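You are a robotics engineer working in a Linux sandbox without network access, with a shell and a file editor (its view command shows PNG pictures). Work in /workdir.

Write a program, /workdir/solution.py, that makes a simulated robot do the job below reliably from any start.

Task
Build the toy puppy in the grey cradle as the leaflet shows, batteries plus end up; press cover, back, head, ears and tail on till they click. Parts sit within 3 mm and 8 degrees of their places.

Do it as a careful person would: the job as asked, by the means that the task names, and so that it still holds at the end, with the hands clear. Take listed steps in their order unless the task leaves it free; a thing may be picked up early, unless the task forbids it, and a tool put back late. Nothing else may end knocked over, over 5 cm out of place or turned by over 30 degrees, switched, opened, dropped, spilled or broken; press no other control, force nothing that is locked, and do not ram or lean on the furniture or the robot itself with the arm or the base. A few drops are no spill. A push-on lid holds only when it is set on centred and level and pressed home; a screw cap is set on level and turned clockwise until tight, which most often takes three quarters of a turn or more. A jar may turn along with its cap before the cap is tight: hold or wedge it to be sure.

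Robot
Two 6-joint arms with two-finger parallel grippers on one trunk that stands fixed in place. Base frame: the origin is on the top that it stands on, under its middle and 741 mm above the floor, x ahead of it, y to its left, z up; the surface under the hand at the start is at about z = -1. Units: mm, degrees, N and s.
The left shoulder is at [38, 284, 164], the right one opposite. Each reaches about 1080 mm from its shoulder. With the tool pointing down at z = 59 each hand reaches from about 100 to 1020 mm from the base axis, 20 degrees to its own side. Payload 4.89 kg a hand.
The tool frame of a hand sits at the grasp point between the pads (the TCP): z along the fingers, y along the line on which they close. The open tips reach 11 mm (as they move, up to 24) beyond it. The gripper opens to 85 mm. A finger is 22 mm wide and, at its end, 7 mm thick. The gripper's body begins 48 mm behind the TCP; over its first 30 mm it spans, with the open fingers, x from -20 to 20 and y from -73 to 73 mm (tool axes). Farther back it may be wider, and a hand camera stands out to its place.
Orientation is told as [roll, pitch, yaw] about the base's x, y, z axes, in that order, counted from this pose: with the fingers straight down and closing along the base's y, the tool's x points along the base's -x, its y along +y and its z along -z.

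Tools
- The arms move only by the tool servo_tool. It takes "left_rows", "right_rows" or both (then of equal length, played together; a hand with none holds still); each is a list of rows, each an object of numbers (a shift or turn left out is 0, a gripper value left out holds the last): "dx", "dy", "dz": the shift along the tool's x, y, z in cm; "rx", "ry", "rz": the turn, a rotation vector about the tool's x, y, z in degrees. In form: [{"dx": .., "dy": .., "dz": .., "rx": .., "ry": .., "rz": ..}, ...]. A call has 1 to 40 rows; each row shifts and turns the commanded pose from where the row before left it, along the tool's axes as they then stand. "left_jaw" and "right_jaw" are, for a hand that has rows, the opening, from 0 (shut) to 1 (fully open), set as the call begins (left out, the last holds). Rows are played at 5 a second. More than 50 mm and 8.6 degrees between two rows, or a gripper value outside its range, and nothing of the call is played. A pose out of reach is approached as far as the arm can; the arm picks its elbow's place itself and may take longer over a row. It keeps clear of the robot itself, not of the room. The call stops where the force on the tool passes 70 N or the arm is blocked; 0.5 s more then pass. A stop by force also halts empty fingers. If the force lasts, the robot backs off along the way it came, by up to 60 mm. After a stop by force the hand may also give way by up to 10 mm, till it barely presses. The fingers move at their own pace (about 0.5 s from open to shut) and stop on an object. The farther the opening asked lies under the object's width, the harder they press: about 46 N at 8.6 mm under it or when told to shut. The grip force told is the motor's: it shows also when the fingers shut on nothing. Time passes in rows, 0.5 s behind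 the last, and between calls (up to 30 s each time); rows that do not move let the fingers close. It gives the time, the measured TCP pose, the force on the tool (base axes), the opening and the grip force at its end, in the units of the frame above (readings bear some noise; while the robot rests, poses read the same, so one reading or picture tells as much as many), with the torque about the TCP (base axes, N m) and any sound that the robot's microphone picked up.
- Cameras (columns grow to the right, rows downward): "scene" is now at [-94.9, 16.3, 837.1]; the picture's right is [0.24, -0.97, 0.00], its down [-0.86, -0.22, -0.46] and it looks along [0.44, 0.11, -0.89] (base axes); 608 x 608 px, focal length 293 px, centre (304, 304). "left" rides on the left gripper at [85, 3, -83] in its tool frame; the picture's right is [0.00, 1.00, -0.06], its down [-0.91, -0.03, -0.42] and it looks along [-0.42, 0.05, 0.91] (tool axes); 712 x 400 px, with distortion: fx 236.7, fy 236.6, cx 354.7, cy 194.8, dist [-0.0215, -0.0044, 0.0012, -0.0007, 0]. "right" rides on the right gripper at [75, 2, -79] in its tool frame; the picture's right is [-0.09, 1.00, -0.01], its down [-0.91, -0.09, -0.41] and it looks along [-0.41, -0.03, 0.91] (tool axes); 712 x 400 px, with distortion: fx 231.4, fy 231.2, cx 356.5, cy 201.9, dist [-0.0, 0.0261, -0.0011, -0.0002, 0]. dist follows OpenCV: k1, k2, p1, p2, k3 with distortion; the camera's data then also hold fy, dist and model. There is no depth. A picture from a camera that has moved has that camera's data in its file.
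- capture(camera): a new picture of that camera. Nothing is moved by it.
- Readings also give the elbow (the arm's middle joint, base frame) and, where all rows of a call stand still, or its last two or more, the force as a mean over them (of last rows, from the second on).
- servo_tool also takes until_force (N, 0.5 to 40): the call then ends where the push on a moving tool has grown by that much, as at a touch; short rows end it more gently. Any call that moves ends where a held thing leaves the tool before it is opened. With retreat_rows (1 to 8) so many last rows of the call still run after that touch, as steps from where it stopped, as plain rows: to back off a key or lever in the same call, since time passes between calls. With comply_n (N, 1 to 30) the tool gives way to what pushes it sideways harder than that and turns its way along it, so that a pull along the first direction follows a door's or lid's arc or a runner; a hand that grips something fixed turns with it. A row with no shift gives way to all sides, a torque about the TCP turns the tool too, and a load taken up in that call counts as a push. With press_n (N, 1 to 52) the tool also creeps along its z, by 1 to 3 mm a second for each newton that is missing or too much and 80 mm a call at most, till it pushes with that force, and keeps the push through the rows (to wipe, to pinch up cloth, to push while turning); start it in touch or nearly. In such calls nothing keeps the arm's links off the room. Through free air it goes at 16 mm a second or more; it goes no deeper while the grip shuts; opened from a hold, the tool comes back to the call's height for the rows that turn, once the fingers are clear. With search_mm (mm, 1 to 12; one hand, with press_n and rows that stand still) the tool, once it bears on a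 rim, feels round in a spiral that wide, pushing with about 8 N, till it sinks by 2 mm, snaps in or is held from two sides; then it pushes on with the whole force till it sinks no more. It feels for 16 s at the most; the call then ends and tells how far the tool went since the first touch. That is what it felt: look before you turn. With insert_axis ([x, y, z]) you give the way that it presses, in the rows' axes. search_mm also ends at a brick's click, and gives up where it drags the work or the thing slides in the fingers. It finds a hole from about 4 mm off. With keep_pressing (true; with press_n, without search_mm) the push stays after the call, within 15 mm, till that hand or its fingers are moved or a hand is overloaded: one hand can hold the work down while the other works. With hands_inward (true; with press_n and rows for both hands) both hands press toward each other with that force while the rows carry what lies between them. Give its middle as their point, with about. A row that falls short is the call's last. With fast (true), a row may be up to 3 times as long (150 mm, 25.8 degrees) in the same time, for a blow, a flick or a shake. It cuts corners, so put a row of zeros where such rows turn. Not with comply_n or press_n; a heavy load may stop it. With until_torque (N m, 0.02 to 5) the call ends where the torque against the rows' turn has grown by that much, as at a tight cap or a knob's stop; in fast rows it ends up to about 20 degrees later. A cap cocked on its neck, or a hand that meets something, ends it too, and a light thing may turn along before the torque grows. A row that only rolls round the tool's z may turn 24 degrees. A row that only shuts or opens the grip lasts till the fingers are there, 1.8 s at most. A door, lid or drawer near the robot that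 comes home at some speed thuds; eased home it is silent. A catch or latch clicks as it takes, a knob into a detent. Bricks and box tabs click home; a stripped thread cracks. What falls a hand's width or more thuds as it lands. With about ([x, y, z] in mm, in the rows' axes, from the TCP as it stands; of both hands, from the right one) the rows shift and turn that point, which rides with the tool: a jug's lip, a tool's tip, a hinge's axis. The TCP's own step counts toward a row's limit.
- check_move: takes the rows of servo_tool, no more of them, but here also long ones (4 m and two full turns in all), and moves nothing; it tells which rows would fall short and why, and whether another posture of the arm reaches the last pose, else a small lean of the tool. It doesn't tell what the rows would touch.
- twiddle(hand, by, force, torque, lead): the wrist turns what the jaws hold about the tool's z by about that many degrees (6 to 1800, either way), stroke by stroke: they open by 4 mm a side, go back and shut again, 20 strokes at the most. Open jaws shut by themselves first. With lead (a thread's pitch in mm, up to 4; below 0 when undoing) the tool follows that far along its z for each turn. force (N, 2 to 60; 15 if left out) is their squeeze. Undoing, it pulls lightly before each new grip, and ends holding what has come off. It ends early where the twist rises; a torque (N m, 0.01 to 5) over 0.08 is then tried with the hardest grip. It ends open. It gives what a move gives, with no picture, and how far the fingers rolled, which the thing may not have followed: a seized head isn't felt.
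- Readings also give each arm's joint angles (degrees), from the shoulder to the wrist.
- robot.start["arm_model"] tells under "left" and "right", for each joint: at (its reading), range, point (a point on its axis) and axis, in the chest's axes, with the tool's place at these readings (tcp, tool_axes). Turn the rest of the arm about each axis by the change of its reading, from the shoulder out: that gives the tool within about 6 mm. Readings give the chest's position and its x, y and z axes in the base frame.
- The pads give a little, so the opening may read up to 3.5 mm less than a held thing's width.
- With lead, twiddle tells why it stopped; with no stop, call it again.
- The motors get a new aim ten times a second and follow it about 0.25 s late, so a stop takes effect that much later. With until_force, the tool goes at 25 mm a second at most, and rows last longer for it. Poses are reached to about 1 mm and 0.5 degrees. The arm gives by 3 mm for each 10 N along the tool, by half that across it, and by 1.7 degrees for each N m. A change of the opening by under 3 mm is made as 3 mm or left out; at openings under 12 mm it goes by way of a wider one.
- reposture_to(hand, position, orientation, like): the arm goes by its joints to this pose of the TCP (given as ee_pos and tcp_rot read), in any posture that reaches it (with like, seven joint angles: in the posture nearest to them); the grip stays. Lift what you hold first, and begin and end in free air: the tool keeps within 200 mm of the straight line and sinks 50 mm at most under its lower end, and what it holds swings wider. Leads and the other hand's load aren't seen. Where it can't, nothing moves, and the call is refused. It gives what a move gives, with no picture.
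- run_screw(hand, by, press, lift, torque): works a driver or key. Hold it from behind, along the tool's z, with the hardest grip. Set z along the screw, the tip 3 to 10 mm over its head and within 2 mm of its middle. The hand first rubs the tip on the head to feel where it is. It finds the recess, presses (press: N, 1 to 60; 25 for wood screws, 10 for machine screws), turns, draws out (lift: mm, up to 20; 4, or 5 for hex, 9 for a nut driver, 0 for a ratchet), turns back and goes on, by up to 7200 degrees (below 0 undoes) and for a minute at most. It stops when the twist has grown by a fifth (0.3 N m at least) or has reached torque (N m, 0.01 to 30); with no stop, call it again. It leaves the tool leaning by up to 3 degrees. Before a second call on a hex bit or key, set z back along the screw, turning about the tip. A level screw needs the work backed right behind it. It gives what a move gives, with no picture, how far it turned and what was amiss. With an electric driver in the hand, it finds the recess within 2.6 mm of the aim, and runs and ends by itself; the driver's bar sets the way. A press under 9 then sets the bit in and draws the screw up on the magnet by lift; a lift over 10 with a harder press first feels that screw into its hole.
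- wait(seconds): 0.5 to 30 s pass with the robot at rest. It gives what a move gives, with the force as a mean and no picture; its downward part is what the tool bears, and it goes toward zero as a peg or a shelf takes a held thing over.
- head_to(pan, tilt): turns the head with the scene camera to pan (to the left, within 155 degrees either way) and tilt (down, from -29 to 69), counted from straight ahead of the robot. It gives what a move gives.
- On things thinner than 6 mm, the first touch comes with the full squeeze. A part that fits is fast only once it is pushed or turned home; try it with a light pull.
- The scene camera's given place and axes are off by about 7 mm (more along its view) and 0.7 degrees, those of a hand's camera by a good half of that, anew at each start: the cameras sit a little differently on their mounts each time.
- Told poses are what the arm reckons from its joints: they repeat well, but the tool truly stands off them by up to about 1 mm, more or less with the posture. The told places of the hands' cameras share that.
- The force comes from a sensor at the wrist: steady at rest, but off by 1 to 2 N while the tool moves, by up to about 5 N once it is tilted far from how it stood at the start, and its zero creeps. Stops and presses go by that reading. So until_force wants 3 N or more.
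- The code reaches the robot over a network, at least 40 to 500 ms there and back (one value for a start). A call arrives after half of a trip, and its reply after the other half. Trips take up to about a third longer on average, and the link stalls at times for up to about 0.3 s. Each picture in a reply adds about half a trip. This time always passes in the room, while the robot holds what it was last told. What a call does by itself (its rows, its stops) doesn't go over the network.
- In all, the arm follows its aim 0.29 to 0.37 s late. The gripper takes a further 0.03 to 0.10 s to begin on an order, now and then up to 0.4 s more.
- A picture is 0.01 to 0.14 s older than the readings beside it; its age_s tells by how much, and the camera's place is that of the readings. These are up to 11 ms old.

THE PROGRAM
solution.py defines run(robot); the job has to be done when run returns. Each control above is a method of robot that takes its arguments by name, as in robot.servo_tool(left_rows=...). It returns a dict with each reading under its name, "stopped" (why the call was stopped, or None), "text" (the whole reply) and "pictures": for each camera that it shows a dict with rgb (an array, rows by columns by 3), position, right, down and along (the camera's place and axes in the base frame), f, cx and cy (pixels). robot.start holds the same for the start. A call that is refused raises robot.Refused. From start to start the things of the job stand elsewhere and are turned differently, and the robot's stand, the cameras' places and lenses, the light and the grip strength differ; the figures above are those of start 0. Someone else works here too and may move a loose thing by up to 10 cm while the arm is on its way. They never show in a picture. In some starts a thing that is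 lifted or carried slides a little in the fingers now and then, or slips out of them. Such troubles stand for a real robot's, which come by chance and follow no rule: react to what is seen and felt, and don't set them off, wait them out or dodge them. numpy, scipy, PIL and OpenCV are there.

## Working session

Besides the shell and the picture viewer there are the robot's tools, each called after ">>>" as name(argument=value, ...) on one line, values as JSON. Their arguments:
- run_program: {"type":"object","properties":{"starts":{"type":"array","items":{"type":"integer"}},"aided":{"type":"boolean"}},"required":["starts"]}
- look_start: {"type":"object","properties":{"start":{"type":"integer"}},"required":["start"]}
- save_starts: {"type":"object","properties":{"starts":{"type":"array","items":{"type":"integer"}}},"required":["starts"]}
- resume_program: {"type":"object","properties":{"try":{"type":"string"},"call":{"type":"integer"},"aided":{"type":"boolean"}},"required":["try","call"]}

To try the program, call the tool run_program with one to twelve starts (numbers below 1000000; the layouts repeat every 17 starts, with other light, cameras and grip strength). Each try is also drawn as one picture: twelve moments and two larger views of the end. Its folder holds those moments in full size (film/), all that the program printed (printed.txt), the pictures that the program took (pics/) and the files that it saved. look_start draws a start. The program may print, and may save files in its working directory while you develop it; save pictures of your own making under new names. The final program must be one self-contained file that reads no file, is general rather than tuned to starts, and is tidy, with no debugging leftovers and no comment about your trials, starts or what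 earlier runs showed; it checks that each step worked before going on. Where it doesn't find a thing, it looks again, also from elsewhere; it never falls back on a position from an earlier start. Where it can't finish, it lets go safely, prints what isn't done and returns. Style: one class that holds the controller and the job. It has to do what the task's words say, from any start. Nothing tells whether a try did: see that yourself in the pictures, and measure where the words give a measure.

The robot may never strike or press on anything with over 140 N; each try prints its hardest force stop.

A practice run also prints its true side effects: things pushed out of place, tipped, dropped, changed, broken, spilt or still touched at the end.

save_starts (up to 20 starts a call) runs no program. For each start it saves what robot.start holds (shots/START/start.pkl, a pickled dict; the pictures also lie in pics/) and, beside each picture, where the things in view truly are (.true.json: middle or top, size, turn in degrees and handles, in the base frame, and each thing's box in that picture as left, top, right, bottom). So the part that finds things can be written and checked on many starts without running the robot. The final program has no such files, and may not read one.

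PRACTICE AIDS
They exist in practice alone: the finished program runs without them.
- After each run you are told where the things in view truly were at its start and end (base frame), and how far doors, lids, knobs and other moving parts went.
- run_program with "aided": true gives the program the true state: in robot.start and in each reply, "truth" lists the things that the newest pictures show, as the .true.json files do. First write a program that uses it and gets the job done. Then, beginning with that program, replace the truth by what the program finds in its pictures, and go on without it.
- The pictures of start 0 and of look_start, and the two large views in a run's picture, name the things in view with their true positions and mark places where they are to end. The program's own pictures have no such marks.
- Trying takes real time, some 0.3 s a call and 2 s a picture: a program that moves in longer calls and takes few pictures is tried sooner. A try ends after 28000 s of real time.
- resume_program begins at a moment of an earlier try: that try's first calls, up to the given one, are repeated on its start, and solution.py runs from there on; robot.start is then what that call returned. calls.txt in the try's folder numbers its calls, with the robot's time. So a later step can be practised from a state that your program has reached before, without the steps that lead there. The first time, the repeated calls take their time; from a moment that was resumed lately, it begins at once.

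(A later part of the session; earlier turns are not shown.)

```bash
cd /workdir && grep -n -B14 -A3 "TROUBLE" runs/034_start133/log.txt | cut -c1-220; grep -n -A25 "TROUBLE" runs/034_start133/log.txt | grep -v "#" | cut -c1-200 | head -40; cat dev/src/c_arm.py
```

```text
575-   #375 t1063 l 12 [305.3 -15.  172. ] lean [-25.8  -2.3] yaw 94.6 err [-0.1  1.5 14.1] F [-0.8  1.9 -1. ] w 54.9 {'until_force': 5} NOT stopped in row 1 (left hand): FORCE; the commanded pose now lies on the row's l
576-   #376 t1064 l 12 [305.9 -13.5 172. ] lean [-25.8  -2.3] yaw 94.6 err [-0.6 -0.1 14.1] F [-1.4  2.9 -0.2] w 54.9 {'until_force': 5} NOT stopped in row 1 (left hand): FORCE; the commanded pose now lies on the row's l
577-   #377 t1066 l 12 [304.2 -14.4 172. ] lean [-25.8  -2.3] yaw 94.6 err [ 1.1  0.8 14.1] F [-0.4  3.1  0.2] w 54.9 {'until_force': 5} NOT stopped in row 1 (left hand): FORCE; the commanded pose now lies on the row's l
578-   #378 t1067 l 12 [306.3 -14.9 172. ] lean [-25.8  -2.3] yaw 94.6 err [-1.   1.3 14.1] F [-0.6  2.5 -0.6] w 54.9 {'until_force': 5} NOT stopped in row 1 (left hand): FORCE; the commanded pose now lies on the row's l
579-   #379 t1068 l 12 [304.9 -12.9 172. ] lean [-25.8  -2.3] yaw 94.6 err [ 0.5 -0.7 14.1] F [-0.5  3.3  0. ] w 54.9 {'until_force': 5} NOT stopped in row 1 (left hand): FORCE; the commanded pose now lies on the row's l
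580-   #380 t1069 l 12 [304.6 -15.5 172. ] lean [-25.8  -2.3] yaw 94.6 err [ 0.7  1.9 14. ] F [-0.2  2.5 -0.3] w 54.9 {'until_force': 5} NOT stopped in row 1 (left hand): FORCE; the commanded pose now lies on the row's l
581-   #381 t1070 l 11 [306.7 -13.7 172. ] lean [-25.8  -2.3] yaw 94.6 err [-1.4  0.1 14. ] F [-0.6  3.3  1. ] w 54.9 {'until_force': 5} NOT stopped in row 1 (left hand): FORCE; the commanded pose now lies on the row's l
582-   #382 t1071 l 11 [303.8 -13.6 172. ] lean [-25.8  -2.3] yaw 94.6 err [ 1.5 -0.  14.1] F [-0.5  2.8 -0.8] w 54.9 {'until_force': 5} NOT stopped in row 1 (left hand): FORCE; the commanded pose now lies on the row's l
583-   #383 t1072 l 12 [306.  -15.8 172. ] lean [-25.8  -2.3] yaw 94.6 err [-0.7  2.2 14. ] F [-0.6  3.3  0.3] w 54.9 {'until_force': 5} NOT stopped in row 1 (left hand): FORCE; the commanded pose now lies on the row's l
584-   #384 t1074 l 11 [305.8 -12.5 172. ] lean [-25.8  -2.3] yaw 94.6 err [-0.5 -1.1 14.1] F [-1.   2.4  0. ] w 54.9 {'until_force': 5} NOT stopped in row 1 (left hand): FORCE; the commanded pose now lies on the row's l
585-   #385 t1075 l 12 [303.6 -15.2 172. ] lean [-25.8  -2.3] yaw 94.6 err [ 1.7  1.6 14. ] F [-0.8  2.7  0.2] w 54.9 {'until_force': 5} NOT stopped in row 1 (left hand): FORCE; the commanded pose now lies on the row's l
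586-   #386 t1076 l 11 [307.2 -14.6 172. ] lean [-25.8  -2.3] yaw 94.6 err [-1.9  1.  14. ] F [-0.5  2.4 -0.5] w 54.9 {'until_force': 5} NOT stopped in row 1 (left hand): FORCE; the commanded pose now lies on the row's l
587-   #387 t1077 l 11 [304.4 -14.  172. ] lean [-25.4  -4.9] yaw 100.6 err [ 0.9  0.4 14. ] F [-0.5  1.6 -0.2] w 54.9 {'until_force': 5} NOT stopped in row 1 (left hand): FORCE; the commanded pose now lies on the row's 
588-INSERT touch:10.2 touch:10.1 touch:10.1 touch:10.1 touch:10.1 touch:10.1 touch:10.1 touch:10.0 touch:10.0 touch:10.1 touch:10.0 touch:10.1 touch:10.0 touch:10.0 touch:10.0 [0.  0.6]
589:TROUBLE #388 Traceback (most recent call last):
590-  File "solution.py", line 2028, in work_on
591-    try: return PuppyBuilder.work_on(s, step)
592-                ~~~~~~~~~~~~~~~~~~~~^^^^^^^^^
590-  File "solution.py", line 2028, in work_on
591-    try: return PuppyBuilder.work_on(s, step)
592-                ~~~~~~~~~~~~~~~~~~~~^^^^^^^^^
593-  File "solution.py", line 1883, in work_on
594-    self.put(step, plan.target)
595-    ~~~~~~~~^^^^^^^^^^^^^^^^^^^
596-  File "solution.py", line 1819, in put
597-    if self.move(hand, over @ goal, 2, until_force=5) and self.insert(goal):
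598-                                                          ~~~~~~~~~~~^^^^^^
599-  File "solution.py", line 2012, in insert
600-    try: return PuppyBuilder.insert(s, goal)
601-                ~~~~~~~~~~~~~~~~~~~^^^^^^^^^
602-  File "solution.py", line 1792, in insert
603-    self.feel_for_seat(hand, goal, rim)
604-    ~~~~~~~~~~~~~~~~~~^^^^^^^^^^^^^^^^^
605-  File "solution.py", line 1780, in feel_for_seat
606-    height = self.touch_down(hand, spot)
607-  File "solution.py", line 2009, in touch_down
608-    h = PuppyBuilder.touch_down(s, hand, goal); s.hs.append('touch:%.1f' % h); s.hand = hand; return h
609-  File "solution.py", line 1769, in touch_down
610-    self.play(hand, [raised, over, over] + leg_of_path(hand, over, shift(z=-4) @ goal, 2), until_force=5)
611-    ~~~~~~~~~^^^^^^^^^^^^^^^^^^^^^^^^^^^^^^^^^^^^^^^^^^^^^^^^^^^^^^^^^^^^^^^^^^^^^^^^^^^^^^^^^^^^^^^^^^^^
612-  File "solution.py", line 1969, in play
613-    ok = PuppyBuilder.play(s, hand, poses, opening, **o); r = s.readings
614-  File "solution.py", line 1031, in play
# ------------------------------------------------------------------- arms and grippers

HANDS = {'left': 1, 'right': -1}
DOWN = turn(y=180).round()


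def other(hand):
    return 'left' if hand == 'right' else 'right'


def tip_reach(opening):
    """How far the fingertips stand out beyond the TCP."""
    return np.sqrt(57.15 ** 2 - (opening / 2 - 6) ** 2) - 32.97


def finger_solids(opening):
    """The fingertips as the hand's camera sees them."""
    pad = [(-11.1, -37.2), (11.1, -37.2), (11.1, -4.6), (9.7, -1.2), (6.3, 0.2),
           (-6.3, 0.2), (-9.7, -1.2), (-11.1, -4.6)]
    back = [rectangle(-6.1, 6.1, 6.7, y, z) for y, z in ((14.1, -34), (14, -9.5), (11.8, -5.1))]
    place = shift(0, opening / 2, tip_reach(opening))
    return paired(placed(place, slab(pad, (0.2, 1.6, 6.7), 'grey black')),
                  placed(place, loft(back, 'black', (False, True))))


def gripper_solids(opening):
    """A hull round all of the gripper that can hide something from its camera."""
    y, z = opening / 2, tip_reach(opening)
    links = [rectangle(-21, 21, 10, 75, -60), rectangle(-21, 21, y - 1, y + 30, z - 45),
             rectangle(-18, 18, y - 1, y + 26, z - 35), rectangle(-8, 8, y + 4, y + 16, z - 33),
             rectangle(-8, 8, y + 4, y + 15, z - 4)]
    return [box(-22, 22, -45, 45, -80, -48, 'black'),
            *paired(box(-11.5, 11.5, y - 0.5, y + 7.5, z - 38, z + 0.3, 'black'), loft(links, 'black'))]


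def hand_boxes(opening, closed):
    """Middles and half sizes of boxes round a hand that closes from one opening to another."""
    inner, outer, low, high = closed / 2, opening / 2, tip_reach(opening), tip_reach(closed)
    spans = [(-11, 11, inner, outer + 7, low - 37, high), (-6.5, 6.5, inner, outer + 12.5, low - 37, high - 4.5),
             (-6.5, 6.5, inner, outer + 14.5, low - 37, high - 7), (-20, 20, inner, outer + 16, -60, high - 36),
             (-14, 14, inner, outer + 33, -60, high - 42)]
    spans += [(x0, x1, -y1, -y0, z0, z1) for x0, x1, y0, y1, z0, z1 in spans]
    spans += [(-20, 20, -73, 73, -90, -42), (-42, 42, -45, 45, -260, -72), (-75, 110, -30, 30, -140, -64)]
    spans = np.array(spans).reshape(-1, 3, 2)
    return spans.mean(2), np.ptp(spans, axis=2) / 2


def box_gap(pose, boxes, points):
    """The least distance from the boxes at a pose to the points."""
    axes = carry(inv(pose), points).T.astype(np.float32, order='C')
    middles, halves = np.float32(boxes)[..., None]
    return np.sqrt((np.maximum(abs(axes - middles) - halves, 0) ** 2).sum(1).min(initial=np.inf))


def box_bottom(pose, boxes):
    return (carry(pose, boxes[0])[:, 2] - boxes[1] @ abs(pose[2, :3])).min()


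def spheres(*capsules):
    """Rows of x, y, z and radius along capsules."""
    return np.vstack([np.linspace([*a, radius], [*b, radius], 2 + int(norm(b - a) / 40))
                      for a, b, radius in capsules])


MAST = np.vstack([[0, 0, 30, 60], np.linspace([0, 0, 0, 40], [-200, 0, 800, 25], 25)])


def sphere_gap(these, those):
    return (cdist(these[:, :3], those[:, :3]) - these[:, 3:] - those[:, 3]).min()


def posture(hand, tool):
    """The arm at a tool pose, elbow up, or None; its gap is negative where it cannot take that posture."""
    side, up = HANDS[hand], np.array([0.0, 0.0, 1.0])
    base = np.array([60.0, 420.0 * side, 164.0])
    x, _, z, tcp = tool[:3].T
    outer = tcp - 242 * z
    ahead, across = (outer - base)[:2]
    if np.hypot(ahead, across) < 150:
        return None
    pan = np.arctan2(across, ahead) + side * np.arcsin(134 / np.hypot(ahead, across))
    along = np.array([np.cos(pan), np.sin(pan), 0.0])
    axle = side * np.array([along[1], -along[0], 0.0])
    link = side * unit(np.cross(axle, z))
    inner = outer - 100 * link
    out, rise = (inner - base) @ along, (inner - base)[2]
    bend = np.arccos(np.clip((out ** 2 + rise ** 2 - 425 ** 2 - 392 ** 2) / (2 * 425 * 392), -1, 1))
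    roll = np.degrees(np.arctan2(-side * x @ np.cross(link, z), -x @ link))
    spare = min(np.degrees(bend) - 15, 163 - np.degrees(bend), 171 - abs(roll), 150 * (0.94 - abs(z @ axle)))
    lift = np.arctan2(out, rise) - np.arctan2(392 * np.sin(bend), 425 + 392 * np.cos(bend))
    elbow = base + 425 * (along * np.sin(lift) + up * np.cos(lift))
    shoulder = base + 138 * axle
    trunk = spheres((base - 164 * up, base, 70), (base, shoulder, 70), (shoulder, elbow + 138 * axle, 70))
    wrist = spheres((inner, outer, 76), (outer, tcp - 130 * z, 76), (tcp - 100 * z, tcp - 50 * z, 48),
                    (*carry(tool, [(0, 50, -50), (0, -50, -50)]), 45),
                    (*carry(tool, [(0, 45, 0), (0, -45, 0)]), 34),
                    (*carry(tool, [(85, 0, -83), (85, 0, -93)]), 30))
    forearm = spheres((elbow, inner - 134 * axle, 65), (inner - 134 * axle, inner, 65))
    body = np.vstack([trunk, forearm, wrist])
    return Record(body=body, trunk=trunk, limb=np.vstack([forearm, wrist[:4]]),
                  pan=np.degrees(pan), winding=np.degrees(pan) + side * roll,
                  gap=min(sphere_gap(wrist, trunk), sphere_gap(body, MAST), 2 * spare))


def load_gap(hand, tool, mesh, pose, beside):
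    """How far a part held at a pose in the tool's frame is from both shoulders and the mast."""
    arms = posture(hand, tool), posture(other(hand), beside)
    load = np.insert(carry(tool @ pose, mesh.bulk[::20]), 3, 20, axis=1)
    return sphere_gap(load, np.vstack([MAST] + [arm.trunk for arm in arms if arm]))


def swung_to(hand, tool, x, y):
    """The tool over another point of the table, with the wrist rolled as before."""
    moved = shift(x, y, tool[2, 3]) @ attitude(tool)
    before, after = posture(hand, tool), posture(hand, moved)
    return nudged(moved, (0, 0, 0, 0, 0, after.pan - before.pan)) if before else moved


def lean_and_yaw(tool):
    lean = swing((0, 0, -1), tool[:3, 2])
    return lean, heading(turn(*-lean) @ tool @ DOWN)


def leg_of_path(hand, start, goal, stride):
    """Poses from start to goal that keep off the arm's own base and within the wrist's range."""
    (lean0, yaw0), (lean1, yaw1) = lean_and_yaw(start), lean_and_yaw(goal)
    first, last = posture(hand, start), posture(hand, goal)
    wound = last.winding - first.winding if first and last else 0
    spin = wound + wrap(yaw1 - yaw0 - wound)
    base = np.array([60, 420 * HANDS[hand]])
    line = np.linspace(start[:3, 3], goal[:3, 3], 61)
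    radii = norm(line[:, :2] - base, axis=1)
    least = np.minimum(np.linspace(radii[0], radii[-1], 61), 340)
    line[:, :2] = base + (line[:, :2] - base) * np.maximum(1, least / radii)[:, None]
    length = 60 * norm(np.diff(line, axis=0), axis=1).max()
    angle = np.hypot(norm(lean1 - lean0), spin) + 0.3 * norm(lean1 - lean0)
    count = int(np.ceil(max(1, length / stride, angle / 8)))
    return [shift(*(np.interp(60 * t, range(61), line[:, i]) for i in range(3)))
            @ turn(*(lean0 + t * (lean1 - lean0))) @ turn(z=yaw0 + t * spin) @ DOWN
            for t in np.arange(1, count + 1) / count]


def path_through(hand, stations, stride):
    return [pose for start, goal in itertools.pairwise(stations) for pose in leg_of_path(hand, start, goal, stride)]


def rows_along(start, poses):
    steps = [inv(a) @ b for a, b in zip([start] + poses, poses)]
    return [dict(zip(('dx', 'dy', 'dz', 'rx', 'ry', 'rz'),
                     map(float, [*step[:3, 3] / 10, *rotation_vector(step)]))) for step in steps]
```

```bash
cd /workdir && sed -n '545,574p' runs/034_start133/log.txt | cut -c1-200; echo ......; awk 'NR>615' runs/034_start133/log.txt | grep -n "PLAN\|LINE\|TRACK\|INSERT\|INSPECT\|head s" | head -14 | cut -c1-220; grep scale runs/034_start133/log.txt; grep -n "KINDS" -A22 dev/src/b_models.py | head -60
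```

```text
   look s113 right #355
INSPECT collar True [-0.1  0.   0.1] [-0.2 -0.6  0. ] [2.43, 2.45, 1.2] 
STATE work head 355
PLAN #355 t1008 cpu146 head [283.3 356.6  -5.9] [  0.    0.  -86.8] left cost 2.1 [ 4.2  0.  32.5] lean [ 0. 25.] yaw 0.0  w 55.2 open 73.2
   #356 t1015 r 20 [ 400. -560.  360.] lean [0. 0.] yaw 0.0 err [-1.2 -0.4 -2. ] F [ 0.09 -0.51  0.68] w 76.4    
   #357 t1020 l 19 [283.6 352.4  96.6] lean [25.   1.4] yaw -86.8 err [-0.5  0.3  0.2] F [-1.46  1.34  0.62] w 76.4    
   look s114 left #358
   fit head s114 x [-0.3  0.1  0.   0.   0.   0.3] m 2.39 
   cand head [([284.0, 345.0, 21.0], 1.0, 2.36), ([295.0, 357.0, 21.0], 1.0, 1.09)]
   #359 t1022 l 1 [283.3 352.5  92.8] lean [25.   1.5] yaw -86.5 err [0.2 0.2 0.4] F [-1.5  0.6  2.1] w 73.1    
   #360 t1026 l 14 [283.3 352.5  26.6] lean [25.   1.5] yaw -86.5 err [-0.3  0.4 -0. ] F [-1.5  0.8  1.3] w 73.1 {'until_force': 5}   
   look s115 left #361
   fit head s115 x [-0.1  0.5  0.   0.   0.  -0.1] m 1.87 
   #362 t1029 l 4 [283.  352.9  26.6] lean [24.9  1.9] yaw -86.6 err [0.  0.  0.4] F [-1.75  0.61  1.79] w 54.9    
   #363 t1030 l 3 [283.  352.9  39. ] lean [24.9  1.8] yaw -86.5 err [ 0.3  0.1 -0.6] F [-1.9  0.9  0.3] w 54.9 {'until_force': 20}   
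   #364 t1032 l 4 [283.3 353.   73.4] lean [24.9  1.8] yaw -86.5 err [-0.1 -0.2  0. ] F [-1.3  0.6  0.7] w 54.9    
   look s116 left #365
   track head first 2.00 best 2.00   [0. 0. 0.] [-0.  0. -0.]
   #366 t1041 l 30 [304.4 -14.2 225.1] lean [-24.8  -2.3] yaw 94.8 err [-0.4 -0.4 -0.7] F [-0.05  0.55 -0.73] w 54.9    
   look s117 left #367
   track head first 2.31 best 2.31   [0. 0. 0.] [-0.  0. -0.]
   #368 t1046 l 5 [304.4 -14.2 200.1] lean [-24.8  -2.3] yaw 94.8 err [-0.2 -0.5 -0. ] F [ 0.7  1.2 -0.7] w 54.9 {'until_force': 5}   
   look s118 left #369
   #370 t1053 r 19 [ 235.2 -125.8  324.9] lean [ 39.  -22.5] yaw 60.0 err [-0.6 -0.7  0.8] F [ 0.81 -1.02 -0.74] w 76.4    
   look s119 right #371
   head s118,s119 x [-0.4 -0.2 -0.2 -0.1 -0.9  0.1] m 2.21 slack [1.1 0.3 0.2]
LINE [2.21, 2.2, 2.18, 2.19, 2.14] [-0.4 -0.2 -0.2] [-0.1 -0.9  0.1]
   #372 t1057 l 4 [305.3 -14.2 192.3] lean [-25.8  -2.3] yaw 94.6 err [0.1 0.6 0.8] F [ 0.8  1.2 -0.8] w 54.9 {'until_force': 5}   
   #373 t1060 l 15 [305.3 -14.2 172. ] lean [-25.8  -2.3] yaw 94.6 err [ 0.1  0.7 14.2] F [ 0.2  2.4 -1.2] w 54.9 {'until_force': 5} NOT stopped in row 10 (left hand): FORCE; the commanded pose now li
   #374 t1062 l 12 [304.9 -13.8 172. ] lean [-25.8  -2.3] yaw 94.6 err [ 0.3  0.4 14.1] F [-0.9  1.5 -1. ] w 54.9 {'until_force': 5} NOT stopped in row 7 (left hand): FORCE; the commanded pose now lie
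......
36:PLAN #406 t1136 cpu168 head [153.8  38.8  -9.9] [ 0.   0.  29.5] left cost 0.7 [ 0.   0.  33.4] lean [0. 0.] yaw 0.0  w 55.2 open 73.2
39:   fit head s125 x [-0.1 -0.   0.   0.   0.   0.1] m 2.04 
44:   fit head s126 x [0.  0.2 0.  0.  0.  0. ] m 2.16 
57:   head s129,s130 x [ 0.1 -0.3  0.1  0.   0.2  0.7] m 2.24 slack [ 1.3  0.3 -0.2]
58:LINE [2.24, 2.25, 2.24, 2.22, 2.22] [ 0.1 -0.3  0.1] [0.  0.2 0.7]
69:INSERT touch:9.0 8(7):8.5 11(10):7.6 10(10):7.6 17(15):6.0 24(23):5.3 31(30):4.3 38(35):0.0* 1(6):0.0 [-1.5  0.7]
75:INSPECT head True [0.6 0.2 0.1] [ 0.  -0.3 -0.5] [2.21, 2.21, 2.17] snap
77:PLAN #436 t1225 cpu176 ear [ 356.4 -428.4   -5.9] [  0.    0.  111.1] right cost 1.8 [ 0.   0.  30.4] lean [0. 0.] yaw 90.0  w 13.3 open 31.3
101:LINE [2.28, 1.99, 1.72, 1.46, 0.98] [-0.3 -0.   0.2] [ 0.1 -0.1  1.5]
114:INSERT touch:5.8 touch:5.8 touch:5.7 touch:5.7 touch:1.5 8(8):1.3 10(10):1.2 17(17):1.1 24(24):0.8 31(31):-0.5* 1(6):-0.2 [-1.   0.6]
120:INSPECT ear True [-0.4 -0.2 -0.3] [ 0.5 -0.7 -0.5] [2.44, 2.37, 2.21] snap
122:PLAN #470 t1316 cpu182 ear [ 307.8 -499.9   -5.9] [  0.    0.  -15.6] right cost 8.6 [ 0.   2.4 31.4] lean [12. -0.] yaw 90.0  w 13.3 open 20.3
145:LINE [2.5, 2.44, 2.25, 1.72, 1.04] [-0.5  0.   0.6] [ 0.  -0.6 -0.4]
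152:INSERT touch:1.1 8(7):0.9 10(10):0.8 17(16):-0.5* 1(3):-0.4 [0.2 0. ]
scale 173.7446425050613 [309.5 -74.1  -2.9] [-0.   0.  94.6] {'left': 200.5, 'right': 208.7}
```

```bash
cd /workdir && awk '/STATE work battery 94/,/STATE work cover/' runs/034_start132/log.txt | grep -v "until_force': 5} NOT stopped" | cut -c1-230 | head -70
```

```text
STATE work battery 94
PLAN #94 t264 cpu56 battery [ 368.6 -192.6   -0.1] [0. 0. 0.] right cost 0.2 [ 0.   0.  62.4] lean [0. 0.] yaw 0.0  w 14.6 open 32.6
   #95 t271 l 19 [400. 560. 360.] lean [0. 0.] yaw 0.0 err [-2.6  0.1  1.3] F [-1.09  0.26  0.29] w 76.5    
   #96 t278 r 26 [ 368.6 -192.6   97.2] lean [0. 0.] yaw 0.0 err [ 0.4 -0.4  0.4] F [0.24 0.1  0.33] w 75.9    
   look s034 right #97
   fit battery s034 x [0.1 0.2 0.  0.  0.  0. ] m 1.99 
   cand battery [([369.0, -192.0, 25.0], 1.0, 1.99)]
   fit left leg s034 x [-0.1  0.5  0.   0.   0.   0.1] m 2.72 
   fit right leg s034 x [-0.1  0.5  0.   0.   0.  -0.3] m 2.83 
   fit tail s034 x [0.  0.7 0.  0.  0.  0.9] m 1.69 
   fit battery s034 x [0.  0.5 0.  0.  0.  0. ] m 1.75 
   fit cover s034 x [0.2 0.4 0.  0.  0.  0. ] m 1.65 
   #98 t280 r 1 [ 368.6 -192.5   93.6] lean [0. 0.] yaw 0.0 err [-0.9  0.2 -0.1] F [ 0.  -0.2  0.3] w 32.7    
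   #99 t282 r 7 [ 368.6 -192.5   62.2] lean [0. 0.] yaw 0.0 err [ 0.1  0.3 -0.1] F [ 0.5 -0.5  0.1] w 32.7 {'until_force': 5}   
   look s035 right #100
   fit battery s035 x [-0.2 -0.2  0.   0.   0.   0. ] m 1.38 
   #101 t285 r 4 [ 368.7 -192.2   62.1] lean [0.  0.1] yaw 0.0 err [0.1 0.  0.1] F [ 0.17 -0.05  0.52] w 14.4    
   #102 t286 r 3 [ 368.8 -192.2   74.2] lean [0.  0.1] yaw 0.0 err [ 0.1 -0.1 -0.3] F [ 0.  -0.4 -0.6] w 14.4 {'until_force': 20}   
   #103 t288 r 2 [ 368.9 -192.3   83.9] lean [0.  0.1] yaw 0.0 err [-0.4 -0.1  0. ] F [-0.6 -0.4 -0.8] w 14.4    
   look s036 right #104
   track battery first 1.72 best 1.72   [0. 0. 0.] [ 0. -0.  0.]
   #105 t292 r 12 [324.8 -48.  167.8] lean [ 0.2 -0.1] yaw 9.1 err [ 0.2  0.3 -0.1] F [-0.08  0.61  0.01] w 14.4    
   look s037 right #106
   track battery first 1.63 best 1.70   [0. 0. 0.] [ 0. -0.  0.]
   #107 t295 r 2 [324.8 -48.  157.8] lean [ 0.2 -0.1] yaw 9.1 err [ 0.5 -0.7  0.2] F [ 0.7  0.2 -0.3] w 14.4 {'until_force': 5}   
   look s038 right #108
   #109 t302 l 24 [422.4  48.8 252.6] lean [-31.8  31.8] yaw -135.0 err [-1.1 -0.5 -1.5] F [ 0.3  -0.45  3.55] w 76.5    
   look s039 left #110
   battery s038,s039 x [ 0.2 -0.2 -0.1  0.1  3.6 -0. ] m 1.78 slack [0.  0.4 0.2]
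LINE [1.78, 1.43, 1.61, 1.29, 1.43] [ 0.2 -0.2 -0.1] [ 0.1  3.6 -0. ]
   #111 t306 r 5 [324.1 -47.5 149.9] lean [ 0.6 -3.5] yaw 9.3 err [-0.6  0.8  0.1] F [-0.1 -0.5 -0.7] w 14.4 {'until_force': 5}   
   #129 t344 r 8 [322.5 -46.9 145.8] lean [ 0.6 -3.5] yaw 9.3 err [ 1. -0.  0.] F [-1.08 -0.94  7.21] w 14.4 {'press_n': 8.0}   
   #130 t347 r 8 [323.5 -46.9 145.8] lean [ 0.6 -3.5] yaw 9.1 err [0. 0. 0.] F [ 0.17 -0.25  1.86] w 14.4 {'press_n': 1.0}   
INSERT touch:35.2 touch:35.2 touch:35.2 touch:35.1 touch:35.0 touch:35.3 touch:35.5 touch:35.4 touch:35.1 touch:34.8 touch:35.3 touch:35.2 touch:34.8 touch:35.1 touch:34.9 touch:34.9 touch:34.9 8(7):34.9 1(2):34.9 [-0.6  0.6]
   #131 t349 r 4 [323.5 -46.9 158. ] lean [ 0.6 -3.3] yaw 9.1 err [-0.2 -0.3 -1. ] F [-0.3  0.  -0.3] w 14.4    
   #132 t350 r 1 [325.3 -48.7 158. ] lean [ 0.4 -0. ] yaw 9.4 err [-0.1  0.4  0.8] F [ 0.6  0.  -0.2] w 14.4    
   look s040 right #133
   track battery first 1.79 best 1.88   [0. 0. 0.] [ 0. -0.  0.]
   #134 t352 r 1 [324.  -48.  157.7] lean [ 0.8 -3.7] yaw 9.1 err [ 0.1 -0.2 -0.3] F [ 0.5  0.1 -0.1] w 14.4 {'until_force': 5}   
   look s041 right #135
   #136 t356 l 5 [422.3  48.7 251.7] lean [-31.8  31.8] yaw -135.0 err [ 0.3 -0.2  0.4] F [-0.31 -0.39  3.72] w 76.5    
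   look s042 left #137
   battery s041,s042 x [ 0.5 -0.  -0.3 -0.  -2.6 -0. ] m 1.80 slack [ 0.5  0.  -0. ]
LINE [1.8, 1.5, 1.83, 1.28, 1.48] [ 0.5 -0.  -0.3] [-0.  -2.6 -0. ]
   #138 t359 r 5 [325.7 -47.7 149.4] lean [ 0.2 -1. ] yaw 9.5 err [-0.1  0.8 -0.3] F [ 0.9 -0.7 -0.1] w 14.4 {'until_force': 5}   
   #146 t380 r 8 [325.3 -46.4 111.2] lean [ 0.2 -1. ] yaw 9.5 err [ 0.7 -0.7 -0.1] F [-1.17 -1.77  6.94] w 14.4 {'press_n': 8.0}   
   #147 t382 r 8 [326.  -47.1 111.1] lean [ 0.4 -1.2] yaw 9.4 err [0.  0.  0.1] F [ 0.16 -0.45  1.16] w 14.4 {'press_n': 1.0}   
INSERT touch:35.8 touch:35.8 touch:35.8 touch:35.6 touch:35.8 touch:35.8 touch:0.8 8(7):0.7 1(1):0.8 [0.3 0.6]
   #148 t384 r 1 [326.  -47.1 111.2] lean [ 0.4 -1.2] yaw 9.4 err [ 0.2  0.  -0.7] F [ 0.57 -0.33  0.  ] w 21.3    
   #149 t386 r 7 [326.2 -47.1 175.5] lean [ 0.4 -1.2] yaw 9.4 err [-0.2 -0.3 -0.4] F [ 0.3 -0.2 -0.4] w 21.3    
   #150 t388 r 1 [326.  -47.4 175.1] lean [ 0.4 -1.2] yaw 9.4 err [ 0.1 -0.  -0.1] F [ 0.53  0.07 -0.27] w 75.9    
   look s043 left #151
   look s044 right #152
INSPECT battery True [0.5 0.5 1. ] [ 0.2  0.  -0. ] [2.06, 2.05, 1.38] 
STATE work battery 152
PLAN #152 t388 cpu65 battery [ 368.9 -148.2   -0.2] [0. 0. 0.] right cost 0.9 [-4.   0.  62.4] lean [0. 0.] yaw 0.0  w 14.6 open 32.6
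   #153 t397 l 24 [400. 560. 360.] lean [0. 0.] yaw 0.0 err [0.2 0.3 0.1] F [-0.83  0.57  0.51] w 76.5    
   #154 t400 r 12 [ 364.9 -148.2   97.2] lean [0. 0.] yaw 0.0 err [0.2 0.4 1. ] F [ 0.68  0.19 -0.27] w 75.9    
   look s045 right #155
   fit battery s045 x [0.1 0.5 0.  0.  0.  0. ] m 1.65 
   cand battery [([369.0, -148.0, 26.0], 1.0, 1.65)]
   fit left leg s045 x [-0.1  0.4  0.   0.   0.   0.1] m 2.57 
   fit right leg s045 x [-0.1  0.4  0.   0.   0.  -0.6] m 2.89 
   fit cover s045 x [ 0.2  0.3  0.   0.   0.  -0. ] m 1.65 
   #156 t403 r 1 [ 365.  -147.6   94.2] lean [0. 0.] yaw 0.0 err [-0.1  0.  -0.2] F [ 1.  -0.5  0.5] w 32.4    
   #157 t405 r 7 [ 365.  -147.6   62.2] lean [0. 0.] yaw 0.0 err [ 0.1 -0.3  0.5] F [ 0.7 -0.6  0.7] w 32.4 {'until_force': 5}   
   look s046 right #158
   fit battery s046 x [-0.2  0.1  0.   0.   0.   0. ] m 1.47 
   #159 t407 r 4 [ 365.1 -147.9   62.7] lean [ 0.2 -0.3] yaw 0.0 err [0.  0.  0.1] F [ 0.73 -0.46  0.81] w 14.4    
   #160 t409 r 3 [ 365.1 -147.9   74.8] lean [ 0.2 -0.3] yaw 0.0 err [ 0.1 -0.  -0.4] F [ 0.6 -0.4 -0.6] w 14.4 {'until_force': 20}   
```

```bash
cd /workdir && grep -n "KINDS = " -B16 -A22 dev/src/*.py | cut -d- -f3- | cut -c1-170 | head -70; for d in runs/02[57]_* runs/034_*; do awk '/^PLAN/{k=$5} /^INSERT/{if(k=="head") print FILENAME, substr($0,1,110)}' $d/log.txt; done | cut -c6- | sed 's/\/log.txt INSERT//; s/touch://g'
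```

```text
    match: how well its model has to suit the pictures; spare: grips that only serve to move it;
    crown: where to press on it, if it clicks; outward: the side from which it has to come.
    """
    return Record(period=period, entry=entry, match=match, grips=holds, spare=list(spare),
                  crown=crown, outward=outward, rim=rim or entry - 2.5)


def leg_kind(outward):
    return kind(360, 14, 0.19, grips([(0, 0, HIP)], (6, 3.5, 2), ALONG, 30),
                grips([(0, -3.1 * outward, HIP)], (9, 5), ACROSS, 18.2), outward=outward, rim=6)


TILTS = 0, 12, -12, 25, -25, 38, -38, 45, -45, 52, -52
ROUND = 20
ACROSS, ALONG, AROUND = ([turn(z=yaw) for yaw in yaws] for yaws in ((0, 180), (90, -90), range(0, 360, ROUND)))
TOP_TO_FOOT = turn(x=90), turn(x=-90)
dev/src/g_parts.py:32:KINDS = {
    'belly': kind(360, 14, 0.22,
                  grips([(-5, 0, 25), (-28, 0, 23), (28, 0, 23)], (8, 4), ACROSS, 58)
                  + grips([(0, 0, 33)], (9, 5), ALONG, 45, 12),
                  grips([(66, 0, 20), (-66, 0, 20)], (6, 2), ACROSS, 58, 3)
                  + grips([(x, y, 15) for x in (0, 66) for y in (24, -24)], (12, 7), TOP_TO_FOOT, 29.9)),
    'gearbox': kind(360, 37, 0.2,
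                    grips([(0, 2.2, 58)], (14, 8), ACROSS, 39.9),
                    grips([(x, 2.2, z) for z in (55, 20) for x in (25, -25)], (10,), ACROSS, 39.9, 2)
                    + grips([(x, 2.2, 37.5) for x in (0, 25, -25)], (6, 0), TOP_TO_FOOT, 75)),
    'battery': kind(ROUND, 34, 0.2,
                    grips([(0, 0, 45)], (8, 5, 2), AROUND, 14.2),
                    grips([(0, 0, 25), (0, 0, 10)], (8, 5, 2), ACROSS, 14.2)),
    'cover': kind(180, 16, 0.33,
                  grips([(0, 0, 13)], (9, 5, 2), ACROSS, 40) + grips([(0, 0, 13)], (9, 5, 2), ALONG, 23),
                  grips([(x, 0, z) for z in (13, 6) for x in (5, -5)], (5, 2), ACROSS, 40)
                  + grips([(0, y, z) for z in (13, 6) for y in (12, -12)], (5, 2), ALONG, 23), (0, 0, 19)),
    'left leg': leg_kind(1),
    'right leg': leg_kind(-1),
    'back': kind(360, 7, 0.26,
                 grips([(0, 0, 38), (-20, 0, 38), (20, 0, 38)], (14, 7), ACROSS, 58),
                 grips([(55, 0, 74)], (8, 4), ALONG, 14, 5) + grips([(62, 0, 34), (-62, 0, 34)], (8,), ACROSS, 58, 3)
                 + grips([(x, y, 31) for x in (0, 25, -30) for y in (14, -14)], (10,), TOP_TO_FOOT, 62), (0, 0, 62)),
025_start100 8.0 8(7):7.2 10(8):6.1 17(15):5.1 24(22):3.9 31(27):-0.3* 1(4):-0.1 [ 0.3 -0. ]
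025_start101 10.3 9.9 8(5):7.0 10(9):6.0 17(16):4.6 24(20):-0.4* 1(4):-0.2 [ 0.  -0.4]
025_start102 8.7 8(7):8.0 14(12):6.5 10(11):6.5 17(15):5.7 24(20):1.1* 1(3):1.1 [0.6 0. ]
025_start103 9.9 8(6):8.4 10(9):7.9 17(14):5.9 24(22):4.9 31(27):0.1* 1(4):0.3 [0.4 0. ]
025_start104 6.9 8(7):5.6 10(9):5.6 17(13):0.7* 1(2):0.8 [-0.   0.1]
025_start105 8.8 8(7):7.9 10(10):7.8 17(15):6.1 24(23):4.6 31(28):0.5* 1(5):0.7 [ 0.6 -0. ]
025_start106 8.9 8(6):7.8 10(9):7.3 17(15):5.8 24(23):5.1 31(30):4.4 38(34):-0.6* 1(6):-0.2 [0.2 0.8]
025_start107 9.0 8(7):8.0 10(9):7.6 17(15):5.9 24(22):4.9 31(26):0.0* 1(3):0.2 [ 0.5 -0.3]
025_start108 8.4 8(7):7.9 10(9):7.6 17(14):5.8 24(22):4.7 31(27):0.1* 1(4):0.3 [0.1 0.4]
025_start109 9.2 8(7):8.8 14(12):6.6 10(10):6.6 17(16):6.4 24(22):5.6 31(29):4.4 38(36):4.1 45(41):-1.1* 1(8):
027_start110 8.5 8(6):7.2 10(9):6.1 17(15):5.5 24(22):4.5 31(28):0.2* 1(5):0.4 [0.7 0.1]
027_start111 8.4 8(7):7.8 14(12):6.2 10(10):6.2 17(16):5.8 24(23):4.9 31(30):4.2 38(34):-0.5* 1(6):-0.4 [ 0.4 
027_start113 7.9 8(7):6.4 10(10):6.3 17(15):5.4 24(20):0.5* 1(4):0.6 [ 0.3 -0.2]
027_start114 6.3 8(7):5.5 10(9):5.4 17(15):4.1 24(20):0.0* 1(3):0.1 [0.1 0.3]
027_start115 8.7 8(7):8.4 14(12):6.4 10(10):6.4 17(16):6.1 24(22):5.1 31(27):0.4* 1(4):0.6 [ 0.2 -0.7]
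027_start116 8.2 8(7):7.6 10(9):6.3 17(15):5.1 24(23):4.1 31(28):-0.1* 1(4):0.1 [0.3 0.4]
027_start117 9.0 8(7):8.3 14(12):6.4 10(10):6.4 17(16):6.1 24(23):5.3 31(26):0.6* 1(3):0.7 [0.5 0.5]
027_start118 11.4 11.6 8.0 8(9):7.7 10(11):6.7 17(18):5.5 24(23):2.0* 1(4):2.1 [ 0.2 -0.7]
027_start119 9.0 8(7):8.7 14(12):6.4 10(10):6.3 17(16):5.9 24(23):5.2 31(30):4.3 38(35):0.1* 1(6):0.4 [ 0.5 -0
027_start120 8.9 8(7):8.4 10(9):7.8 17(14):6.0 24(22):5.1 31(29):4.4 38(34):0.1* 1(5):0.4 [ 0.2 -0.2]
027_start126 7.2 8(7):6.5 10(9):6.5 17(15):5.3 24(20):0.2* 1(3):0.3 [0.2 0.5]
034_start129 8.8 8(7):8.0 10(9):7.6 17(15):5.8 24(23):5.1 31(27):0.3* 1(4):0.8 [-0.5  0.6]
034_start130 7.6 8(7):6.2 10(9):5.9 17(16):4.9 24(22):3.7 31(29):-0.1* 1(4):0.1 [ 0.1 -0.4]
034_start131 8.8 8(6):7.6 11(10):6.5 10(10):6.5 17(16):5.7 24(23):4.7 31(27):0.2* 1(5):0.6 [0.3 0.8]
034_start132 7.6 8(7):6.5 10(9):6.5 17(16):5.2 24(20):0.6* 1(4):0.8 [0.5 0.9]
034_start133 10.2 10.1 10.1 10.1 10.1 10.1 10.1 10.0 10.0 touc
034_start133 9.0 8(7):8.5 11(10):7.6 10(10):7.6 17(15):6.0 24(23):5.3 31(30):4.3 38(35):0.0* 1(6):0.0 [-1.5  0
034_start134 7.0 8(6):5.8 10(9):5.7 17(16):4.3 24(21):0.2* 1(4):0.3 [ 0.3 -0.4]
034_start135 8.0 8(7):6.8 10(9):6.3 17(16):5.1 24(20):0.6* 1(4):0.8 [ 0.3 -0.1]
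034_start136 9.7 9.5 8.7 8(7):8.1 11(10):8.0 14(13):7.2 10(10):7.1 17(16):6.3 24(23):5.6 31(30):4.
034_start137 10.3 8.3 8(6):7.5 10(8):6.4 17(16):5.5 24(22):4.4 31(27):0.1* 1(5):0.5 [-0.3  1. ]
034_start138 9.4 8.1 8(7):7.7 10(9):7.3 17(15):5.5 24(23):4.4 31(27):-0.1* 1(5):0.1 [-0.   0.5]
```

```bash
cd /workdir && for d in runs/02[57]_* runs/034_*; do awk '/^PLAN/{k=$5} /until_force.: 5. NOT stopped in row [123] /{n[k]++} END{for(i in n) printf "%s %s:%d\n", FILENAME,i,n[i]}' $d/log.txt; done
```

```text
runs/034_start133/log.txt head:13
```

```bash
cd /workdir && sed -n '54,109p' dev/src/g_parts.py; for k in tail ear cover back; do echo == $k; for d in runs/02[57]_* runs/034_*; do awk -v K=$k '/^PLAN/{k=$5} /^INSERT/{if(k==K) {s=""; for(i=2;i<=NF;i++) if($i ~ /^touch/) s=s "," substr($i,7); printf "%s ", substr(s,2)}}' $d/log.txt; done; echo; done
```

```text
                 + grips([(x, y, 31) for x in (0, 25, -30) for y in (14, -14)], (10,), TOP_TO_FOOT, 62), (0, 0, 62)),
    'tail': kind(360, 8, 0.3,
                 grips([(0, 0, 9)], (6, 3), ACROSS, 18.4) + grips([(-0.5, 0, 15)], (4,), ACROSS, 17, 6),
                 grips([(0, 0, 9), (0, 0, 17)], (6, 3), AROUND, 17.5, 1), (-13, 0, 47)),
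    'collar': kind(ROUND, 22, 0.19,
                   grips([(0, 0, 7)], (5, 2.5, 1), AROUND, 34)),
    'head': kind(360, 12, 0.23,
                 grips([(0, 0, 23)], (10, 5), ACROSS, 54),
                 grips([(-3, 0, 25.9)], (5, -4), TOP_TO_FOOT, 51.8, 3), (3, 0, 52)),
    'ear': kind(180, 7, 0.23,
                grips([(0, 0, 9)], (6, 3), ALONG, 13) + grips([(0, 0, 15)], (3.5,), ALONG, 12.3, 5)
                + grips([(0, 0, 9)], (6, 3, 1.5), ACROSS, 20.8, 6),
                grips([(0, 0, 14), (0, 0, 18)], (4, 2), ACROSS, 19.5, 5), (0, 0, 30))}

LEAFLET = [Record(name=name, base=base, place=np.array(place)) for name, base, place in (
    ('belly', 'cradle', (0, 0, RAIL)), ('gearbox', 'belly', (17.4, -2, 4.8)),
    ('battery', 'belly', (-63, 8.6, 3.5)), ('battery', 'belly', (-63, -8.6, 3.5)),
    ('cover', 'belly', (-63, 0, 37.7)),
    ('left leg', 'belly', (52, 35.6, -40.3)), ('left leg', 'belly', (-52, 35.6, -40.3)),
    ('right leg', 'belly', (52, -35.6, -40.3)), ('right leg', 'belly', (-52, -35.6, -40.3)),
    ('back', 'belly', (0, 0, 30)), ('tail', 'back', (-60, 0, 62)), ('collar', 'back', (55, 0, 62)),
    ('head', 'back', (55, 0, 72)), ('ear', 'head', (-3, 13, 44.9)), ('ear', 'head', (-3, -13, 44.9)))]


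def rests(name, mesh):
    """The attitudes in which a part may lie, from upright to upside down."""
    sides = [turn(y=-90), turn(y=90), turn(x=90), turn(x=-90)][::{360: 1, 180: 2, ROUND: 4}[KINDS[name].period]]
    steps = np.linspace(-0.6, 0.6, 41)
    cone = unit(np.stack(np.meshgrid(steps, steps, [1.0]), -1).reshape(-1, 3))
    found = [np.eye(4)]
    for side in sides + ([] if name == 'collar' else [turn(y=180)]):
        settled = cone[(carry(side, mesh.cloud.mean(0) - mesh.bulk) @ cone.T).max(0).argmin()]
        if 0.87 < settled[2] < 0.99 and KINDS[name].period != ROUND:
            found.append(turn(*swing(settled, (0, 0, 1))) @ side)
        found.append(side)
    return found


def fits_round(hold, part):
    """Whether the slightly opened hand stays clear of the part that it is to hold."""
    return box_gap(hold.tool, hand_boxes(hold.width + 5, hold.width + 5), part.mesh.bulk) > 1.5


def upright(pose):
    return pose[2, 2] > 0.85


def leeway(part, sideways, upward, tilt, yaw):
    """How far a fit may move a part in each of the six ways."""
    featureless = KINDS[part.kind].period == ROUND and upright(part.pose)
    return [sideways, sideways, upward, tilt, tilt, 0 if featureless else yaw]


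def turns_of(name, mesh, rest):
    """The turns about the vertical at which to look for a part."""
    return np.arange(0, KINDS[name].period if upright(rest) else 360, np.clip(500 // mesh.half[0], 6, ROUND))
== tail
2.0 1.9 1.5 1.1 2.0 0.8 2.0 1.4 7.0,2.1 1.8 1.7 1.5 1.3 1.2 1.5 1.5 1.9 1.2 0.9 1.6 2.1 1.5 1.7 1.8 1.8 1.6 1.9 0.9 5.9,1.4 2.3 1.8 
== ear
5.5,5.4,5.3,1.0 1.0 1.0 1.6 1.2 0.9 6.3,6.5,1.5 1.1 1.7 1.3 1.9 2.1 1.2 1.4 1.3 1.5 -0.7 1.6 1.4 1.3 1.4 0.7 1.8 1.4 5.6,5.5,5.0,2.1 1.2 1.4 0.5 2.0 1.8 1.5 1.9 1.3 1.2 0.4 0.8 1.9 0.4 2.0 1.3 1.3 1.7 1.3 5.3,0.8 6.9,6.7,1.3 1.5 1.8 1.4 1.7 1.3 5.8,5.8,5.7,5.7,1.5 1.1 1.0 1.3 0.9 -1.3 1.2 0.7 1.7 1.6 1.8 0.7 
== cover
1.5 2.0 1.6 1.2 0.7 1.7 1.2 1.8 2.1 1.7 1.5 1.6 1.7 1.3 1.8 15.1,1.7 1.7 1.4 1.1 1.6 1.7 1.6 1.0 1.8 2.0 2.0 1.3 1.7 1.5 1.9 1.6 
== back
0.9 1.2 0.9 1.2 1.9 1.4 1.5 0.4 1.2 1.4 1.0 1.1 2.0 0.9 0.6 0.8 1.1 1.1 0.9 1.1 1.6 0.7 1.4 1.5 0.7 1.4 1.5 0.9 0.3 0.9 1.1 
```

```bash
cd /workdir && cat dev/sv.py | head -40; python3 dev/sv.py 034_132 360 110 038:bat+ 039:bat+ 041:bat+ 042:bat+ 2>&1 | tail -3; grep -n "def watch" -A32 dev/src/*.py | cut -d- -f3-
```

```text
exec(open('/workdir/dev/off.py').read())
# sv.py run size radius name...   (radius 0: whole; name 12 or 12:kind ; trailing + draws models)
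d=glob.glob('runs/'+sys.argv[1].replace('_','_start'))[0]; size=int(sys.argv[2]); R=float(sys.argv[3]); ims=[]; ms=None
for a in sys.argv[4:]:
    n,_,k=a.rstrip('+').partition(':'); v=loadv(d+'/s%03d.pkl'%int(n)); r=v.raw; ms=ms or make_meshes(r['scale'])
    T=[Record(kind=q,pose=p,mesh=ms[q]) for q,p in r['things']]
    if r['held']: T.append(Record(kind=r['held'][1],mesh=ms[r['held'][1]],pose=r['tools'][r['held'][0]]@r['held'][2]))
    c=middle_of([t for t in T if t.kind.startswith(k)][-1]) if not k.startswith('@') else np.array(eval(k[1:]),float)
    ims.append(draw(v,T if a[-1]=='+' else (),crop=(c,R),size=size) if R else draw(v,T if a[-1]=='+' else (),s=size/712))
cv2.imwrite('/tmp/a.jpg',tile(ims,min(len(ims),max(1,1300//size))))
dev/src/o_planning.py:155:    def watch(self, hand, part):
        """A picture in which a free hand sees as much as it can of a part that the other hand holds."""
        point, obstacles, options = carry(part.pose, part.mesh.middle * [1, 1, 0.5]), self.obstacles(), []
        holder = self.tool(other(hand))
        own = unit(point - (holder @ self.mount[other(hand)])[:3, 3])
        skin = carry(part.pose, part.mesh.cloud[::len(part.mesh.cloud) // 100])
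        for azimuth, elevation in itertools.product(range(0, 360, 15), (30, 45, 60)):
            for distance in (170, 200, 240, 290):
                tool = viewpoint(point, distance, azimuth, elevation)
                if (all(self.arm_gap(hand, tool, shift(z=z) @ holder) > 12 for z in (0, -50, 40))
                        and self.room(tool, self.own_boxes(hand), obstacles) > 20):
                    view = Record(hand=hand, pose=tool @ self.mount[hand], mount=self.mount[hand],
                                  gripper=self.open_gripper)
                    shown = unhidden(view, carry(inv(view.pose), skin), self.screens(view, part)).mean()
                    apart = norm(np.cross(own, unit(point - view.pose[:3, 3])))
                    options.append((shown * apart * (0.5 + abs(view.pose[:3, 2] @ holder[:3, 1])) / distance, tool))
                    break
        for _, tool in sorted(options, key=lambda option: -option[0])[:8]:
            if self.travel(hand, tool, 76):
                return self.look(hand)
        return None
```

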